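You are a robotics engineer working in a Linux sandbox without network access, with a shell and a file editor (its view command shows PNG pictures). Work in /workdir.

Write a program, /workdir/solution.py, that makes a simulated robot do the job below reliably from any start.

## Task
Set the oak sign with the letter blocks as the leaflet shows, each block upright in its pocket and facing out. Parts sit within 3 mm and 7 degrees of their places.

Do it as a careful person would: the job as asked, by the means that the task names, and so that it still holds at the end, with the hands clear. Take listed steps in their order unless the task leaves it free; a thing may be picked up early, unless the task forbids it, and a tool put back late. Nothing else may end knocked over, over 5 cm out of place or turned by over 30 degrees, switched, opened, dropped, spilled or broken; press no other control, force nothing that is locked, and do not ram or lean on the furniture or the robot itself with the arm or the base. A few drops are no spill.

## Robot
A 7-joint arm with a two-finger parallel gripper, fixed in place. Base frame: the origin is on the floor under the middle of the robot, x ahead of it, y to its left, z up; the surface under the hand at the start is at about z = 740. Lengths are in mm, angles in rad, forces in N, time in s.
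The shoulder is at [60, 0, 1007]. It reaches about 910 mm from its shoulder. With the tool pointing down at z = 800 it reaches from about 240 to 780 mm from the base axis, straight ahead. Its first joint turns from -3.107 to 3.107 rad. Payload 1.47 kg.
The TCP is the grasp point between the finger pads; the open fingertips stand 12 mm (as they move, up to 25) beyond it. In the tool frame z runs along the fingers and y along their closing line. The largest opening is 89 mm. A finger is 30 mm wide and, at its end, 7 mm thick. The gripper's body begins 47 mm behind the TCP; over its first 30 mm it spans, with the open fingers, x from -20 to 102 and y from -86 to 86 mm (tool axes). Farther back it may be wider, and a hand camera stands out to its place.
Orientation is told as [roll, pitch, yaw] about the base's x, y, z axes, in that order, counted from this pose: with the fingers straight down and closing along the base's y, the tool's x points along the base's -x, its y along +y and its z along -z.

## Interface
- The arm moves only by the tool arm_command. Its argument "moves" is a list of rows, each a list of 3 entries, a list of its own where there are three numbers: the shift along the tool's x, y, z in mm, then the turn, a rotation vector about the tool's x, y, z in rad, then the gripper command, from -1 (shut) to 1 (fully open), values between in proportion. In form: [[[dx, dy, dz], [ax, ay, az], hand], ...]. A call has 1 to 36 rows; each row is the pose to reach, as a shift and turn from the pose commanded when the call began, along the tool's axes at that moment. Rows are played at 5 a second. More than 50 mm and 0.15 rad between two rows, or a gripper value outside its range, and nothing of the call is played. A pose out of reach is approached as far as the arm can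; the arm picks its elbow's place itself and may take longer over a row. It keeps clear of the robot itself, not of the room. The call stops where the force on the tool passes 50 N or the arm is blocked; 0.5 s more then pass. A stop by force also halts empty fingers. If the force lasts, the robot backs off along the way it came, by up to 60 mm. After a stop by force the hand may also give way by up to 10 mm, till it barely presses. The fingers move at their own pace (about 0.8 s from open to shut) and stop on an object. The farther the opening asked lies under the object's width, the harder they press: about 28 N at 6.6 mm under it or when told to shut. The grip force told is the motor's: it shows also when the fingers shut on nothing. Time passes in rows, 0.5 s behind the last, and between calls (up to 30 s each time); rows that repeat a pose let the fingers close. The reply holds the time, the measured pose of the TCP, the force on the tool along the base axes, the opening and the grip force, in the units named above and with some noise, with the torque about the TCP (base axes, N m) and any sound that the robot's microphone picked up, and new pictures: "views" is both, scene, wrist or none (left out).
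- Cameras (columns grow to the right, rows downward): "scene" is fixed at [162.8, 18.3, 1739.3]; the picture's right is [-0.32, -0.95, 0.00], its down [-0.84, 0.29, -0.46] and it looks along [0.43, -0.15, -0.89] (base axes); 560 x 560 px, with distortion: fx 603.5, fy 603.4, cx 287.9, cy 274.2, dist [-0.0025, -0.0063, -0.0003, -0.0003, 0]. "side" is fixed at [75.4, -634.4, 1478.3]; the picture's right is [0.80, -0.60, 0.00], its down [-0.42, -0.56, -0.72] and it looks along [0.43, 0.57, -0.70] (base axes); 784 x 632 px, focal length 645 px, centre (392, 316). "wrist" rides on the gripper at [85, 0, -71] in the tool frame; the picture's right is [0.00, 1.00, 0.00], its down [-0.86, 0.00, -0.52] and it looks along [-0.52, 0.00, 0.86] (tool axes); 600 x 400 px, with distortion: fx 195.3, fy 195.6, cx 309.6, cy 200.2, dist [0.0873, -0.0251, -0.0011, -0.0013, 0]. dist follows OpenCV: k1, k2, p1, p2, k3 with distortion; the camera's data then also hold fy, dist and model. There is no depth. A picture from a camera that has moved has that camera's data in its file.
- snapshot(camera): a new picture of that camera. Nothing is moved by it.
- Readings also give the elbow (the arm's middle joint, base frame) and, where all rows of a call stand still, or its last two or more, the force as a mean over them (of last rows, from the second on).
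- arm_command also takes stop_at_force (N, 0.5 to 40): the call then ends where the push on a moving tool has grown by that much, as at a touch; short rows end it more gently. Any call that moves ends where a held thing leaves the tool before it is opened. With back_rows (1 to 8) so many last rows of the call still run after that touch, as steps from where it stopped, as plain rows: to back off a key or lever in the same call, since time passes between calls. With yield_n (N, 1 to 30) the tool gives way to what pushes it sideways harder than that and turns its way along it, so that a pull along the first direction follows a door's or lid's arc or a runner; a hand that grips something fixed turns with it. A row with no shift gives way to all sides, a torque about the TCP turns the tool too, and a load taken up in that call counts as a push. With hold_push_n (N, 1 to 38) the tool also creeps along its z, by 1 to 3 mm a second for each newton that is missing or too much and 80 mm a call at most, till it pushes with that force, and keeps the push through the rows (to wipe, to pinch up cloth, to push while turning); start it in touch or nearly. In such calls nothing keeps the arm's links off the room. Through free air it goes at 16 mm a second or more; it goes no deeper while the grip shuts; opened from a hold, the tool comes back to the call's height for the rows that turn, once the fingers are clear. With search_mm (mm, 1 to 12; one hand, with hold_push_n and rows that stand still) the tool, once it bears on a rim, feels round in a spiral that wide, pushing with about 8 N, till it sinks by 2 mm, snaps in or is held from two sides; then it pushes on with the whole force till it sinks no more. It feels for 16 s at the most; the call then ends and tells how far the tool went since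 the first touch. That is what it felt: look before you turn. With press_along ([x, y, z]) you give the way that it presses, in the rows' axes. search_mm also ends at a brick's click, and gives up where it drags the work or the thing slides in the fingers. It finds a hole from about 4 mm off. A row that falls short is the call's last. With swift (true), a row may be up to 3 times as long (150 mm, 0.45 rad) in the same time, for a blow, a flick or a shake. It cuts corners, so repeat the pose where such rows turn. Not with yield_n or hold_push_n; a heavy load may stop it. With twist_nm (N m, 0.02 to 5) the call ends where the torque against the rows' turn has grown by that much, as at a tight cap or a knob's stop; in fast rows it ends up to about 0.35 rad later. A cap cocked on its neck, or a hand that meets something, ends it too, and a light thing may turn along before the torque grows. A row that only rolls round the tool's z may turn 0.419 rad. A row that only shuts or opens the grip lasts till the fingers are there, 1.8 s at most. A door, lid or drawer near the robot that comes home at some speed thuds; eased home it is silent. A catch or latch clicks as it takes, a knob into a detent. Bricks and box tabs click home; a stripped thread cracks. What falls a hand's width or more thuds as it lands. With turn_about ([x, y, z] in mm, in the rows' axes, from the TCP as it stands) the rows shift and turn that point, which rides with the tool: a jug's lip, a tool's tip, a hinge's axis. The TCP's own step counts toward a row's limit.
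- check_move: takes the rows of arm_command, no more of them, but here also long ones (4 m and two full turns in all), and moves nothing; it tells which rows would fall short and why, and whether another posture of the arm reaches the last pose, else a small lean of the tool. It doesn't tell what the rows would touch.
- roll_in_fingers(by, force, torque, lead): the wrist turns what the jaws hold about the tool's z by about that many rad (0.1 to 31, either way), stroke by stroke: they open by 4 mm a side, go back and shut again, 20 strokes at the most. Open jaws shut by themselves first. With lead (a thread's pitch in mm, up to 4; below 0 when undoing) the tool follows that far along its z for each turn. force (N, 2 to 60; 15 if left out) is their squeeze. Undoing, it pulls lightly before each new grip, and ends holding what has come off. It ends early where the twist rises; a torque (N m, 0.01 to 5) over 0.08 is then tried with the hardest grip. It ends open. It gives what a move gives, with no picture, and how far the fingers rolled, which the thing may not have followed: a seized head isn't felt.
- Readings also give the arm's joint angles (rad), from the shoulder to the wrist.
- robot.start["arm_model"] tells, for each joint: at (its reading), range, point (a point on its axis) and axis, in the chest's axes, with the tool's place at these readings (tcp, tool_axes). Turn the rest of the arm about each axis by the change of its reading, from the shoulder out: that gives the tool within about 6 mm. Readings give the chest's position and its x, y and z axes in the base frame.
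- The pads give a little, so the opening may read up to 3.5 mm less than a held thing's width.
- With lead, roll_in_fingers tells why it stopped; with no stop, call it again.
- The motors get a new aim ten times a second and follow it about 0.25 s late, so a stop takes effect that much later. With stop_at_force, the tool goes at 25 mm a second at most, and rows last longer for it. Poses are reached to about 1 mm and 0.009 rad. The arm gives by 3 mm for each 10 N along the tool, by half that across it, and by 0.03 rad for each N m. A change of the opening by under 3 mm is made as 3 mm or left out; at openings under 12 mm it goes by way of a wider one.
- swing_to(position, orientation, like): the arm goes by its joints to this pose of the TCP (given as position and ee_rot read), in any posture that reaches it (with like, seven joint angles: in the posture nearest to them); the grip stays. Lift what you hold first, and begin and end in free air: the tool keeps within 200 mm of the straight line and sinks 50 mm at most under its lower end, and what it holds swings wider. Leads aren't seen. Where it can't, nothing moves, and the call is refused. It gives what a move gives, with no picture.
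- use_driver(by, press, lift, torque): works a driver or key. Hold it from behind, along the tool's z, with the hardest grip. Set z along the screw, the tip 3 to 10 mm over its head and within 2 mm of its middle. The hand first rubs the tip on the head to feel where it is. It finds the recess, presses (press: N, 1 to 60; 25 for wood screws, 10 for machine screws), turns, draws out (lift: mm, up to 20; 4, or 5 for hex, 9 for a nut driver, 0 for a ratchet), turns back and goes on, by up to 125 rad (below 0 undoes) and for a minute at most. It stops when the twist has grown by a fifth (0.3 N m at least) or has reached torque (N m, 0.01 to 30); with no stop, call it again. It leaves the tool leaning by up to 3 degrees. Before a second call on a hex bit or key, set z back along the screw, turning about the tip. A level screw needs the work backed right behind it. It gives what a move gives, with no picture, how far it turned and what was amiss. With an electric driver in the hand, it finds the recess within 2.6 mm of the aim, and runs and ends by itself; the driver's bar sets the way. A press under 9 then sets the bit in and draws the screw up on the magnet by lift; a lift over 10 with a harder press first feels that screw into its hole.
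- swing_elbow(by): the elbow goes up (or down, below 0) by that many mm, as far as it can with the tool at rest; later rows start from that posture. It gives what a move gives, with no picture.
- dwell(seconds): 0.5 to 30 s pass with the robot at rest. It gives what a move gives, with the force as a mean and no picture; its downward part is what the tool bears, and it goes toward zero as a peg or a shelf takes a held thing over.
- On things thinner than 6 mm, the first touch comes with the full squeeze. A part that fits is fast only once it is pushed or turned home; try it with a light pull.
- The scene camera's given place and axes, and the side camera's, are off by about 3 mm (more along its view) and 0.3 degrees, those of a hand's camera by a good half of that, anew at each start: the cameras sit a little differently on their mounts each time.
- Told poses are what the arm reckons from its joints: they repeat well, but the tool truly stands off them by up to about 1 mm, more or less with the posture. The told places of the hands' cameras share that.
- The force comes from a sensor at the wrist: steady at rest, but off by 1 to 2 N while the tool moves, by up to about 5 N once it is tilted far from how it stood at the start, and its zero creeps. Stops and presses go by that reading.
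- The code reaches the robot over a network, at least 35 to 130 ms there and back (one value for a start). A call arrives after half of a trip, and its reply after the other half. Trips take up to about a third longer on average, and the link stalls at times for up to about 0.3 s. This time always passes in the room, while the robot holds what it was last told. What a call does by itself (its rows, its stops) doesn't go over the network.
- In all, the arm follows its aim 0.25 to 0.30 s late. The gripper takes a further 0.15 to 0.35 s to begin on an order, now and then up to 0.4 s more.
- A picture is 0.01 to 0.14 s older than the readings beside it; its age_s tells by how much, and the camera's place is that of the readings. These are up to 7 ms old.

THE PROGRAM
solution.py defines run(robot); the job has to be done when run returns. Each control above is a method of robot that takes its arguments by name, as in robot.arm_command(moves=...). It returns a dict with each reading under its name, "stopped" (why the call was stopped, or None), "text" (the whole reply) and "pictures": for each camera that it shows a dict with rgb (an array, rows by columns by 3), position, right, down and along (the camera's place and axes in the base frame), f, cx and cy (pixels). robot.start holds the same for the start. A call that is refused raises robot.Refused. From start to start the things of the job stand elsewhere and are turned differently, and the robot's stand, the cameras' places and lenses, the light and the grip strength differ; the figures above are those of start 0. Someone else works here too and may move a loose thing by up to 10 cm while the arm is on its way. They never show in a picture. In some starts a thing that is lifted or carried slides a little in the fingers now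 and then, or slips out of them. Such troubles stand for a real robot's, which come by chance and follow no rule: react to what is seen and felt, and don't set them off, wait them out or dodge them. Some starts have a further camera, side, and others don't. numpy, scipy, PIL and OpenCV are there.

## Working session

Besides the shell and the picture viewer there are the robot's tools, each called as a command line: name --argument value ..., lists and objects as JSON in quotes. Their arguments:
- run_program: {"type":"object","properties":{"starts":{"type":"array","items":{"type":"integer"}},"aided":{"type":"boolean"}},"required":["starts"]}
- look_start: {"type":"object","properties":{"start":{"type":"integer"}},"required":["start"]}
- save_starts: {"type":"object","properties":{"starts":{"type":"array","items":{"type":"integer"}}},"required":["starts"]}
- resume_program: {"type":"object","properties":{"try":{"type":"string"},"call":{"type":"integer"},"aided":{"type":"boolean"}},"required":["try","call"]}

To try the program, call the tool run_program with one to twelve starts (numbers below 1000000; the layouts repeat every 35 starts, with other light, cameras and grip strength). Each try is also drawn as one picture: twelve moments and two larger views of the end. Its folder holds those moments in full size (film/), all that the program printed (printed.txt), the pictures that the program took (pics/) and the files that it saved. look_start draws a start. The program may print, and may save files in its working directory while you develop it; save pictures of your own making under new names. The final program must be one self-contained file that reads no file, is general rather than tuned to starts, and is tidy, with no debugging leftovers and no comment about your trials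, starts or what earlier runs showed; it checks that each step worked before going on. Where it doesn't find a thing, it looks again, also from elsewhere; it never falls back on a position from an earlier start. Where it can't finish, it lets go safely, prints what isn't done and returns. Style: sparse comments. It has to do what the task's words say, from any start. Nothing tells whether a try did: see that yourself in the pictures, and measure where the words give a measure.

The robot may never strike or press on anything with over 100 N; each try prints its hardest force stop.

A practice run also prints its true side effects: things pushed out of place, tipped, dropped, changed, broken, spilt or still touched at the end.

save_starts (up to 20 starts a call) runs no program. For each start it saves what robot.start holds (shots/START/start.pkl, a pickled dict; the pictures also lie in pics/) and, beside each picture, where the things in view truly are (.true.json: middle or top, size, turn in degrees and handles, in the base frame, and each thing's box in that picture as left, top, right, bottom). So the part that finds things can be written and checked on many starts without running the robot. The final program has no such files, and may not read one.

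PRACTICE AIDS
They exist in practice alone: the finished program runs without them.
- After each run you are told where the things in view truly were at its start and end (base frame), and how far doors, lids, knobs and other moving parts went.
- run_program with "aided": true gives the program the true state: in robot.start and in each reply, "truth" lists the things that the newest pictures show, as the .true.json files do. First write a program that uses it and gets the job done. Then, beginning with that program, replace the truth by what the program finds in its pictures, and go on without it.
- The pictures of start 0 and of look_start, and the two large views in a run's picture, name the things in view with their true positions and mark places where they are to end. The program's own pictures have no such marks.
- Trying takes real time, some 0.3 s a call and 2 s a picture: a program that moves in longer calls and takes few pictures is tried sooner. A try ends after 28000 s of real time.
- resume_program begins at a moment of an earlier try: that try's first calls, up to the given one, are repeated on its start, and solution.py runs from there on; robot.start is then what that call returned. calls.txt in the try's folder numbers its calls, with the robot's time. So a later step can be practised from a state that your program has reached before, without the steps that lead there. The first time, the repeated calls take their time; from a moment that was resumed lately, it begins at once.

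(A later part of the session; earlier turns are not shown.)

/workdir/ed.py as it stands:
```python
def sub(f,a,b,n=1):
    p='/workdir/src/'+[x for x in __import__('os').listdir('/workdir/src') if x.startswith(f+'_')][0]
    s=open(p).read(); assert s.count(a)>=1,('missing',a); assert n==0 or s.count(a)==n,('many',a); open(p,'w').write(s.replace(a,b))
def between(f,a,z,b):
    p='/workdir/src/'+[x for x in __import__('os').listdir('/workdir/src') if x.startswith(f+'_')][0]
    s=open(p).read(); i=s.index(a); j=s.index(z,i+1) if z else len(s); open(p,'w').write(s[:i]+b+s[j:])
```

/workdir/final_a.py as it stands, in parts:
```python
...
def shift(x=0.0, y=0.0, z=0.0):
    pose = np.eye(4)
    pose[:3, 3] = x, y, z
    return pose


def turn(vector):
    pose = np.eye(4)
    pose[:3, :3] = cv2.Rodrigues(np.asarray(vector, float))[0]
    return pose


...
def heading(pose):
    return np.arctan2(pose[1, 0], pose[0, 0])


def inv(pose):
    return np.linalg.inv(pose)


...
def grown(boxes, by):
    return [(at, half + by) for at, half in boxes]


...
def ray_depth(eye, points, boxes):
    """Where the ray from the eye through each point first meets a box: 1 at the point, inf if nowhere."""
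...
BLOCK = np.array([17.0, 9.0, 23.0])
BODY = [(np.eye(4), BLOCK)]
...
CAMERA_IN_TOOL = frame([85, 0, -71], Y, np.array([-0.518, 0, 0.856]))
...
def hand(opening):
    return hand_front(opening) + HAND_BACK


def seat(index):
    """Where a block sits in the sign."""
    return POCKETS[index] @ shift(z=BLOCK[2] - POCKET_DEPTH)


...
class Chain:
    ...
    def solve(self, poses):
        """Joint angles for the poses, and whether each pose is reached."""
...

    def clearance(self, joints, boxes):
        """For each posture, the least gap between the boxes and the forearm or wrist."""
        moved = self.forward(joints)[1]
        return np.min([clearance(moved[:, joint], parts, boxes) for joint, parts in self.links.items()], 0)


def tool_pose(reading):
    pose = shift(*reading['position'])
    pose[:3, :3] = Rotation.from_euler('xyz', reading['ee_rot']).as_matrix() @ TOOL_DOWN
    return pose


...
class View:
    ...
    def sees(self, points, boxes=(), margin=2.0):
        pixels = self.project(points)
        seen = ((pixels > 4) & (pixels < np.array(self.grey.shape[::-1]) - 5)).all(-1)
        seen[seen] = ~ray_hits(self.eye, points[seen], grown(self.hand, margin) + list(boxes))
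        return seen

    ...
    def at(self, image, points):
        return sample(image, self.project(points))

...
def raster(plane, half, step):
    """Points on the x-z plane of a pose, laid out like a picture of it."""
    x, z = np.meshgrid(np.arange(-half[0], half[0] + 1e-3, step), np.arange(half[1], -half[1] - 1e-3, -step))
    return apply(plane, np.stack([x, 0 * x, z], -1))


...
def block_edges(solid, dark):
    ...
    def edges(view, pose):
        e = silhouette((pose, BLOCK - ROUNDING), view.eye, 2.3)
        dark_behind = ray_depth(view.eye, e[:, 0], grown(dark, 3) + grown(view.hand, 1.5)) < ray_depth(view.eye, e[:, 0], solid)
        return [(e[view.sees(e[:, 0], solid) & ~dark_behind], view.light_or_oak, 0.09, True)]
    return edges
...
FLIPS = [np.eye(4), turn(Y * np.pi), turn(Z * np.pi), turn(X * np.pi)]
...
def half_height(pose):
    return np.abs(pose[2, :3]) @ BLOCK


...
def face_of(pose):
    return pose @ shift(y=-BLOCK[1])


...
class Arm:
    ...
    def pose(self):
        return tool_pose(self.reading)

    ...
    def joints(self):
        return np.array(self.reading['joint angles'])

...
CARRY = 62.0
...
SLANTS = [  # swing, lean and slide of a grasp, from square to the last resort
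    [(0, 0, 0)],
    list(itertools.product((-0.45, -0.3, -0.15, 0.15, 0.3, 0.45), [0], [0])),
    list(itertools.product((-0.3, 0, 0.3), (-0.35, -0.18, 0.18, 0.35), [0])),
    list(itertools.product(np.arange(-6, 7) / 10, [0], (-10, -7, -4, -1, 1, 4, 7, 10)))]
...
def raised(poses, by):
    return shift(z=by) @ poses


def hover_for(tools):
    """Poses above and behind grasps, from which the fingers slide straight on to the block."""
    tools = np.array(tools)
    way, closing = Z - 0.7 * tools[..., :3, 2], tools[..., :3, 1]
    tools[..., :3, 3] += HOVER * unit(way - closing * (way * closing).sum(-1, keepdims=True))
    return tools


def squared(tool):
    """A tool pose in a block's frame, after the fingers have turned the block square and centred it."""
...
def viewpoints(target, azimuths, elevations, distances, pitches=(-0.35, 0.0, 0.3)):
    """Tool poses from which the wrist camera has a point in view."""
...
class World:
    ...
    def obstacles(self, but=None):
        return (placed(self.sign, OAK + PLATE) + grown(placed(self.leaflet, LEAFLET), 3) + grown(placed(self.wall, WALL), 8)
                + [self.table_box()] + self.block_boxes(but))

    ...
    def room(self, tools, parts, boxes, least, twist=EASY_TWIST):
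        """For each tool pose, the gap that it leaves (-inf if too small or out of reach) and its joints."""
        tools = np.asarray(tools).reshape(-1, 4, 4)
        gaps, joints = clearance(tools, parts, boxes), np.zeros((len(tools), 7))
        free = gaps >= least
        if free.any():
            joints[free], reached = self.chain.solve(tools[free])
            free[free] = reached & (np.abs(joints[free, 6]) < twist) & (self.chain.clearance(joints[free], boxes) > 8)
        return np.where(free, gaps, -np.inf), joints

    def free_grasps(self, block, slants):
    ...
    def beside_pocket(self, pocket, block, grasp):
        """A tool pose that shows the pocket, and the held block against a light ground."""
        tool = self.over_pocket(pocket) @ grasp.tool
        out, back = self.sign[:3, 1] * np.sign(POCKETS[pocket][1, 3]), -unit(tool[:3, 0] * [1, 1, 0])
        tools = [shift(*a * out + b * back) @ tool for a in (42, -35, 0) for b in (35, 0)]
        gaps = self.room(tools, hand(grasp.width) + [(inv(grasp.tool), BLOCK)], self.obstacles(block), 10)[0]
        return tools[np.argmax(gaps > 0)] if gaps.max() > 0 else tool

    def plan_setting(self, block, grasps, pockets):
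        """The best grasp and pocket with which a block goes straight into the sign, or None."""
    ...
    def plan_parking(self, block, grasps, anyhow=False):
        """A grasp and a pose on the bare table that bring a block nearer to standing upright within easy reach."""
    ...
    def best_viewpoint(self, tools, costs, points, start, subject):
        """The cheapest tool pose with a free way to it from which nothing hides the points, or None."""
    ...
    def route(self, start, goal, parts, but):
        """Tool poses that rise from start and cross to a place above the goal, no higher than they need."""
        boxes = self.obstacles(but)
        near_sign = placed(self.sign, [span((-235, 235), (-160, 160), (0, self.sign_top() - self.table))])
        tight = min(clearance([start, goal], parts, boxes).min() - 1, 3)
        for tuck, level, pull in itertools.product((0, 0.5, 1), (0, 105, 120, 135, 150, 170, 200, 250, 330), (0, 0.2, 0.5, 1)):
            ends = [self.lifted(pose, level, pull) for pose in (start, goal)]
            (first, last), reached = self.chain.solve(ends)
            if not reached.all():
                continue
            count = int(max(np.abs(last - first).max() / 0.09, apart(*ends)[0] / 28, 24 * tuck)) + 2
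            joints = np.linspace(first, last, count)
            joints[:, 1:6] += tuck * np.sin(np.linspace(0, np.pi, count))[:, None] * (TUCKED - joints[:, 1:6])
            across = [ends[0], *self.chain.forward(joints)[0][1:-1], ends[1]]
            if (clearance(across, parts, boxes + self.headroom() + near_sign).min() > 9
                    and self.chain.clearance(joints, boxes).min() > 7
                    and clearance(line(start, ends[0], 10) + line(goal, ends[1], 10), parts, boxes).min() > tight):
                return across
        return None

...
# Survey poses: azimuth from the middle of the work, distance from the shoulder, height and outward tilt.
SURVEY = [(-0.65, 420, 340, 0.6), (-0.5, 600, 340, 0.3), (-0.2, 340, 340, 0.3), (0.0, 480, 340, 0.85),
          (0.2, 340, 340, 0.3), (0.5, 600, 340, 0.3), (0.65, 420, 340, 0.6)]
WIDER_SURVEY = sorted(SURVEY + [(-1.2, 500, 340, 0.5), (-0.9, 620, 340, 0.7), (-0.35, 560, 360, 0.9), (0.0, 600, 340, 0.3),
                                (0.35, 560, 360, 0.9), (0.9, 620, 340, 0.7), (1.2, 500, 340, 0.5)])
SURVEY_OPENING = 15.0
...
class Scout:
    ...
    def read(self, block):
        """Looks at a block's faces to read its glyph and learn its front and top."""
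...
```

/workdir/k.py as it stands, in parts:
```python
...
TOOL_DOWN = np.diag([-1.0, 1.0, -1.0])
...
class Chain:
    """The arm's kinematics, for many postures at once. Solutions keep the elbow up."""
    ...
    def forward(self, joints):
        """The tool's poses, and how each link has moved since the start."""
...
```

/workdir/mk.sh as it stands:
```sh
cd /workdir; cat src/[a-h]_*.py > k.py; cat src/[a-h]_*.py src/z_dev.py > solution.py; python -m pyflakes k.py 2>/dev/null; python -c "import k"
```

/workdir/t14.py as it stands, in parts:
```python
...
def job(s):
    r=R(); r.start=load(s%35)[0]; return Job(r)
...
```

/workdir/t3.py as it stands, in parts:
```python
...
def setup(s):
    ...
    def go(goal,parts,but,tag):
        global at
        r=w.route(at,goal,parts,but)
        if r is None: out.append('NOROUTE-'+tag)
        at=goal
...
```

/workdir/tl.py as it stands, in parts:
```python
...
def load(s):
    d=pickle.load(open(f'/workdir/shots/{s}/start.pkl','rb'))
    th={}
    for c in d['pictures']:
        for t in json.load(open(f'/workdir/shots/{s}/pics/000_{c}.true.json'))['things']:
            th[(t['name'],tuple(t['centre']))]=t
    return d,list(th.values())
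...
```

```bash
cd /workdir && cp k.py solution.py && cat >> solution.py <<'E'


def run(robot):
    import json
    ch=Chain(dict(robot.start,arm_model=MODEL[0]) if 0 else MODEL); out=[]
    def go(q):
        p=ch.forward(np.array(q))[0][0]
        robot.swing_to(position=p[:3,3].tolist(),orientation=Rotation.from_matrix(p[:3,:3]@TOOL_DOWN).as_euler('xyz').tolist(),like=list(q))
    calm=[1.6,0.3,0,1.8,0,1.0,0]; go(calm)
    for q2,q4,q6 in itertools.product((-0.4,-0.15,0,0.15,0.4),(1.9,2.3,2.5,2.67,2.85),(-0.7,-0.35,-0.05,0.25,0.55,0.9)):
        try: go([1.6,q2,0,q4,0,q6,0])
        except robot.Refused as e: out.append([q2,q4,q6,None]); continue
        rs=[robot.dwell(seconds=s) for s in (0.5,1.5,0.63,0.5)]
        out.append([q2,q4,q6,[[r['position'],r['joint angles'],r['ft_force']] for r in rs]])
        if np.ptp([r['position'] for r in rs],axis=0).max()>3:
            go(calm); robot.dwell(seconds=1)
    json.dump(out,open('map.json','w'))
E
python - <<'E' >> solution.py
from tl import load
d=load(34)[0]; print('MODEL=',{k:d[k] for k in ('arm_model','chest axes','chest position','position','ee_rot')})
E
tail -c 300 solution.py; cat > t29.py <<'E'
import json,sys,numpy as np,glob
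o=json.load(open(glob.glob('runs/%s_*/map.json'%sys.argv[1])[0])); n=int(sys.argv[2])
for i in range(0,len(o),n):
    print(o[i][:-2],' '.join('   - ' if r[-1] is None else '%5.1f'%np.linalg.norm(np.ptp([x[0] for x in r[-1]],axis=0)) for r in o[i:i+n]))
E
```

```text
alse], 'tcp': [432.8, 312.6, 49.2], 'tool_axes': [[-1.0, -0.0026, -0.001], [-0.0026, 1.0, -0.0003], [0.001, -0.0003, -1.0]]}, 'chest axes': [[1.0, 0.0, 0.0], [0.0, 1.0, 0.0], [0.0, 0.0, 1.0]], 'chest position': [-0.1, 0.1, 1007.1], 'position': [432.8, 312.7, 1056.3], 'ee_rot': [0.0, -0.002, 0.002]}
```

resume_program --try "015_start3534" --call 2

```text
start 3534: the program ran to its end; ended at 933 s after 683 calls; force stops 0; side effects: none; picture: runs/019_start3534/film.png
truly, at the start (base frame, mm): oak sign base middle [519.0, 30.0, 777.0], turned -4.0 degrees; letter block middle [525.0, -327.0, 763.0], turned 3.0 degrees; letter block middle [722.0, 55.0, 763.0], turned -9.0 degrees; letter block middle [571.0, 189.0, 763.0], turned 123.0 degrees; letter block middle [603.0, -345.0, 763.0], turned 140.0 degrees; letter block middle [716.0, 336.0, 763.0], turned -104.0 degrees; letter block middle [614.0, -132.0, 763.0], turned -94.0 degrees; letter block middle [436.0, 157.0, 763.0], turned -60.0 degrees; letter block middle [426.0, -139.0, 763.0], turned 125.0 degrees; letter block middle [658.0, 304.0, 763.0], turned -171.0 degrees; letter block middle [724.0, -4.0, 763.0], turned -16.0 degrees; letter block middle [813.0, -280.0, 763.0], turned -103.0 degrees
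truly, at the end (base frame, mm): oak sign base middle [519.0, 30.0, 777.0], turned -4.0 degrees; letter block middle [525.0, -327.0, 763.0], turned 3.0 degrees; letter block middle [722.0, 55.0, 763.0], turned -9.0 degrees; letter block middle [571.0, 189.0, 763.0], turned 123.0 degrees; letter block middle [603.0, -345.0, 763.0], turned 140.0 degrees; letter block middle [716.0, 336.0, 763.0], turned -104.0 degrees; letter block middle [614.0, -132.0, 763.0], turned -94.0 degrees; letter block middle [436.0, 157.0, 763.0], turned -60.0 degrees; letter block middle [426.0, -139.0, 763.0], turned 125.0 degrees; letter block middle [658.0, 304.0, 763.0], turned -171.0 degrees; letter block middle [724.0, -4.0, 763.0], turned -16.0 degrees; letter block middle [813.0, -280.0, 763.0], turned -103.0 degrees
```

```bash
cd /workdir && python t29.py 019 6
```

```text
[-0.4, 1.9]   0.2   0.1   0.1   0.0   0.1   0.0
[-0.4, 2.3]    -    0.1   0.0   0.0   0.0   0.1
[-0.4, 2.5]   0.1   0.0   0.1   0.0   0.1   0.0
[-0.4, 2.67]   0.1   0.0   0.1   0.0   0.1   0.0
[-0.4, 2.85]   0.1   0.0   0.1   0.1   0.0   0.0
[-0.15, 1.9]   0.1   0.0   0.1   0.1   0.0   0.1
[-0.15, 2.3]    -    0.0   0.1   0.0   0.1   0.0
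[-0.15, 2.5]    -    0.0   0.1   0.0   0.0   0.0
[-0.15, 2.67]   0.1   0.1   0.1   0.1   0.0   0.0
[-0.15, 2.85]   0.0   0.0   0.0   0.1   0.0    - 
[0, 1.9]   0.1   0.1   0.1   0.0   0.0   0.1
[0, 2.3]    -    0.1   0.1   0.1   0.1   0.0
[0, 2.5]   0.0   0.1   0.1   0.1   0.0   0.0
[0, 2.67]   0.1   0.1   0.0   0.1   0.0   0.0
[0, 2.85]   0.1   0.1   0.0   0.0    -     - 
[0.15, 1.9]   0.0   0.1   0.0   0.1   0.1   0.0
[0.15, 2.3]   0.1   0.0   0.1   0.1   0.0   0.0
[0.15, 2.5]   0.0   0.1   0.0   0.0   0.1   0.0
[0.15, 2.67]   0.0   0.1   0.0   0.0   0.1    - 
[0.15, 2.85]   0.1   0.1   0.1   0.0    -     - 
[0.4, 1.9]   0.1   0.0   0.1   0.0   0.1   0.2
[0.4, 2.3]   0.1   0.1   0.1   0.1   0.1   0.0
[0.4, 2.5]   0.1   0.1   0.0   0.1   0.0    - 
[0.4, 2.67]   0.1   0.0   0.0   0.0    -     - 
[0.4, 2.85]   0.0   0.1    -     -     -     - 
```

```bash
cd /workdir && tail -1 solution.py > model.txt && cp k.py solution.py && cat model.txt >> solution.py && cat >> solution.py <<'E'


def run(robot):
    ch=Chain(MODEL)
    def go(q):
        p=ch.forward(np.array(q))[0][0]
        robot.swing_to(position=p[:3,3].tolist(),orientation=Rotation.from_matrix(p[:3,:3]@TOOL_DOWN).as_euler('xyz').tolist(),like=list(q))
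    def test(tag,q,grip=-1):
        go([q[0],0.2,0,1.8,0,1.0,0]); robot.dwell(seconds=2); go(q); o=[]
        for k in range(2):
            rs=[robot.dwell(seconds=s) for s in (0.5,1.5,0.63,0.5)]
            o.append(np.linalg.norm(np.ptp([r['position'] for r in rs],axis=0)).round(1))
            if k==0: robot.arm_command(moves=[[[0,y,0],[0,0,0],grip] for y in (35,70,35,0)])
        print(tag,q,*o,rs[-1]['grip_width'])
    q0=[-0.271,0.019,-0.168,2.662,0.003,-0.061,0.002]
    test('same',q0)
    for i,v in ((0,1.6),(0,0.6),(2,0),(1,-0.15),(3,2.45),(5,0.25),(5,-0.35),(6,1.5)):
        q=list(q0); q[i]=v; test('var',q)
    go(q0); robot.arm_command(moves=[[[0,0,0],[0,0,0],0]]); test('empty',q0,0)
E
```

```text
(no output)
```

resume_program --try "015_start3534" --call 222

```text
start 3534: the program crashed; ended at 589 s after 99 calls; force stops 1, the hardest at 61 N; side effects: sign block is still touched; picture: runs/020_start3534/film.png
truly, at the start (base frame, mm): oak sign base middle [519.0, 30.0, 777.0], turned -4.0 degrees; letter block middle [525.0, -327.0, 763.0], turned 3.0 degrees; letter block middle [722.0, 55.0, 763.0], turned -9.0 degrees; letter block middle [571.0, 189.0, 763.0], turned 123.0 degrees; letter block middle [603.0, -345.0, 763.0], turned 140.0 degrees; letter block middle [716.0, 336.0, 763.0], turned -104.0 degrees; letter block middle [614.0, -132.0, 763.0], turned -94.0 degrees; letter block middle [436.0, 157.0, 763.0], turned -60.0 degrees; letter block middle [426.0, -139.0, 763.0], turned 125.0 degrees; letter block middle [658.0, 304.0, 763.0], turned -171.0 degrees; letter block middle [724.0, -4.0, 763.0], turned -16.0 degrees; letter block middle [813.0, -280.0, 763.0], turned -103.0 degrees
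truly, at the end (base frame, mm): oak sign base middle [466.0, 240.0, 777.0], turned 59.0 degrees; letter block middle [525.0, -327.0, 763.0], turned 3.0 degrees; letter block middle [722.0, 55.0, 763.0], turned -9.0 degrees; letter block middle [444.0, 489.0, 763.0], turned 126.0 degrees; letter block middle [603.0, -345.0, 763.0], turned 140.0 degrees; letter block middle [716.0, 336.0, 763.0], turned -104.0 degrees; letter block middle [614.0, -132.0, 763.0], turned -94.0 degrees; letter block middle [430.0, 158.0, 778.0], turned 39.0 degrees; letter block middle [453.0, 197.0, 778.0], turned 59.0 degrees; letter block middle [732.0, 186.0, 749.0], turned 126.0 degrees; letter block middle [492.0, 265.0, 777.0], turned 56.0 degrees; letter block middle [634.0, -159.0, 943.0], turned -105.0 degrees; leaflet middle [864.0, 0.0, 873.0], turned -90.0 degrees
same [-0.271, 0.019, -0.168, 2.662, 0.003, -0.061, 0.002] 27.6 4.4 34.1
var [1.6, 0.019, -0.168, 2.662, 0.003, -0.061, 0.002] 0.0 0.1 34.1
var [0.6, 0.019, -0.168, 2.662, 0.003, -0.061, 0.002] 0.2 226.7 34.1
var [-0.271, 0.019, 0, 2.662, 0.003, -0.061, 0.002] 230.2 0.1 34.1
var [-0.271, -0.15, -0.168, 2.662, 0.003, -0.061, 0.002] 0.1 0.1 34.1
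var [-0.271, 0.019, -0.168, 2.45, 0.003, -0.061, 0.002] 133.9 11.8 34.1
var [-0.271, 0.019, -0.168, 2.662, 0.003, 0.25, 0.002] 0.0 0.0 34.1
var [-0.271, 0.019, -0.168, 2.662, 0.003, -0.35, 0.002] 0.0 0.1 34.1
Traceback (most recent call last):
  File "solution.py", line 1496, in run
    q=list(q0); q[i]=v; test('var',q)
                        ~~~~^^^^^^^^^
  File "solution.py", line 1487, in test
    go([q[0],0.2,0,1.8,0,1.0,0]); robot.dwell(seconds=2); go(q); o=[]
                                                          ~~^^^
  File "solution.py", line 1485, in go
    robot.swing_to(position=p[:3,3].tolist(),orientation=Rotation.from_matrix(p[:3,:3]@TOOL_DOWN).as_euler('xyz').tolist(),like=list(q))
    ~~~~~~~~~~~~~~^^^^^^^^^^^^^^^^^^^^^^^^^^^^^^^^^^^^^^^^^^^^^^^^^^^^^^^^^^^^^^^^^^^^^^^^^^^^^^^^^^^^^^^^^^^^^^^^^^^^^^^^^^^^^^^^^^^^^^
Refused: it found no way there; nothing moved
```

```bash
cd /workdir && cp k.py solution.py && cat model.txt >> solution.py && cat > probe.txt <<'E'


def run(robot):
    import json
    ch=Chain(MODEL); out=[]
    def go(q):
        p=ch.forward(np.array(q))[0][0]
        robot.swing_to(position=p[:3,3].tolist(),orientation=Rotation.from_matrix(p[:3,:3]@TOOL_DOWN).as_euler('xyz').tolist(),like=list(q))
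    def calm(q1):
        for _ in range(4):
            try: go([q1,0.1,0,1.6,0,1.0,0]); robot.dwell(seconds=2); return
            except robot.Refused: robot.dwell(seconds=1)
    calm(-0.27)
    for q in GRID:
        try: go(q)
        except robot.Refused: out.append([q,None]); calm(q[0]); continue
        worst=0
        for k in range(4):
            if k: robot.arm_command(moves=[[[0,y*(-1)**k,0],[0,0,0],-1] for y in ((35,70,35,0),(45,0,-45,0),(30,0))[k-1]])
            rs=[robot.dwell(seconds=s) for s in (1.5,0.63,0.5)]
            worst=max(worst,np.linalg.norm(np.ptp([r['position'] for r in rs],axis=0)))
            if worst>5: calm(q[0]); break
        out.append([q,worst,k,rs[-1]['joint angles']])
    json.dump(out,open('map.json','w'))
E
cat probe.txt >> solution.py; cat >> solution.py <<'E'
GRID=[[q1,0.019,0,2.45,0,-0.06,0] for q1 in (-0.27,-0.5,-0.8,-1.2,-1.6,0,0.4,0.8,1.2,1.6)]
GRID+=[[-0.5,q2,0,q4-max(q2,0),0,q6,0] for q4 in (2.0,2.45) for q2 in (-0.3,-0.15,-0.07,0.01,0.07,0.15,0.3) for q6 in (-0.45,-0.3,-0.18,-0.06,0.06,0.18,0.3,0.45,0.65,0.9)]
E
cat > t29.py <<'E'
import json,sys,numpy as np,glob
o=json.load(open(glob.glob('runs/%s_*/map.json'%sys.argv[1])[0])); n=int(sys.argv[2])
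for i in range(0,len(o),n):
    print(np.round(o[i][0],2).tolist(),' '.join('-' if r[1] is None else '.' if r[1]<0.6 else '%.0f/%d'%(r[1],r[2]) for r in o[i:i+n]))
E
```

```text
(no output)
```

resume_program --try "015_start3534" --call 222

```text
start 3534: the program ran to its end; ended at 3840 s after 2272 calls; force stops 0; side effects: sign block is still touched; picture: runs/021_start3534/film.png
truly, at the start (base frame, mm): oak sign base middle [519.0, 30.0, 777.0], turned -4.0 degrees; letter block middle [525.0, -327.0, 763.0], turned 3.0 degrees; letter block middle [722.0, 55.0, 763.0], turned -9.0 degrees; letter block middle [571.0, 189.0, 763.0], turned 123.0 degrees; letter block middle [603.0, -345.0, 763.0], turned 140.0 degrees; letter block middle [716.0, 336.0, 763.0], turned -104.0 degrees; letter block middle [614.0, -132.0, 763.0], turned -94.0 degrees; letter block middle [436.0, 157.0, 763.0], turned -60.0 degrees; letter block middle [426.0, -139.0, 763.0], turned 125.0 degrees; letter block middle [658.0, 304.0, 763.0], turned -171.0 degrees; letter block middle [724.0, -4.0, 763.0], turned -16.0 degrees; letter block middle [813.0, -280.0, 763.0], turned -103.0 degrees
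truly, at the end (base frame, mm): oak sign base middle [519.0, 30.0, 777.0], turned -4.0 degrees; letter block middle [525.0, -327.0, 763.0], turned 3.0 degrees; letter block middle [722.0, 55.0, 763.0], turned -9.0 degrees; letter block middle [571.0, 189.0, 763.0], turned 123.0 degrees; letter block middle [603.0, -345.0, 763.0], turned 140.0 degrees; letter block middle [716.0, 336.0, 763.0], turned -104.0 degrees; letter block middle [614.0, -132.0, 763.0], turned -94.0 degrees; letter block middle [438.0, 1.0, 783.0], turned -4.0 degrees; letter block middle [477.0, -1.0, 783.0], turned -4.0 degrees; letter block middle [517.0, -4.0, 783.0], turned -4.0 degrees; letter block middle [555.0, -7.0, 783.0], turned -4.0 degrees; letter block middle [438.0, -206.0, 771.0], turned -119.0 degrees
```

```bash
cd /workdir && python t29.py 021 10
```

```text
[-0.27, 0.02, 0.0, 2.45, 0.0, -0.06, 0.0] 108/1 34/0 78/0 17/1 1/3 122/0 20/0 10/0 56/0 1/3
[-0.5, -0.3, 0.0, 2.0, 0.0, -0.45, 0.0] . . . . . . . . . .
[-0.5, -0.15, 0.0, 2.0, 0.0, -0.45, 0.0] . . . 6/2 . . . . . .
[-0.5, -0.07, 0.0, 2.0, 0.0, -0.45, 0.0] . . 9/0 10/0 . . . . . .
[-0.5, 0.01, 0.0, 1.99, 0.0, -0.45, 0.0] . . 8/1 6/2 . . . . . .
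[-0.5, 0.07, 0.0, 1.93, 0.0, -0.45, 0.0] . . . 15/0 . . . . . .
[-0.5, 0.15, 0.0, 1.85, 0.0, -0.45, 0.0] . . 6/1 . . . . . . .
[-0.5, 0.3, 0.0, 1.7, 0.0, -0.45, 0.0] . . . . . . . . . .
[-0.5, -0.3, 0.0, 2.45, 0.0, -0.45, 0.0] . . . . . . . . . .
[-0.5, -0.15, 0.0, 2.45, 0.0, -0.45, 0.0] . . . 3/3 . . . . . .
[-0.5, -0.07, 0.0, 2.45, 0.0, -0.45, 0.0] . . . 23/1 . . . . . .
[-0.5, 0.01, 0.0, 2.44, 0.0, -0.45, 0.0] . . 35/2 14/0 . . . . . .
[-0.5, 0.07, 0.0, 2.38, 0.0, -0.45, 0.0] . . 2/3 13/1 . . . . . .
[-0.5, 0.15, 0.0, 2.3, 0.0, -0.45, 0.0] . . . . . . . . . .
[-0.5, 0.3, 0.0, 2.15, 0.0, -0.45, 0.0] . . . . . . . . . .
```

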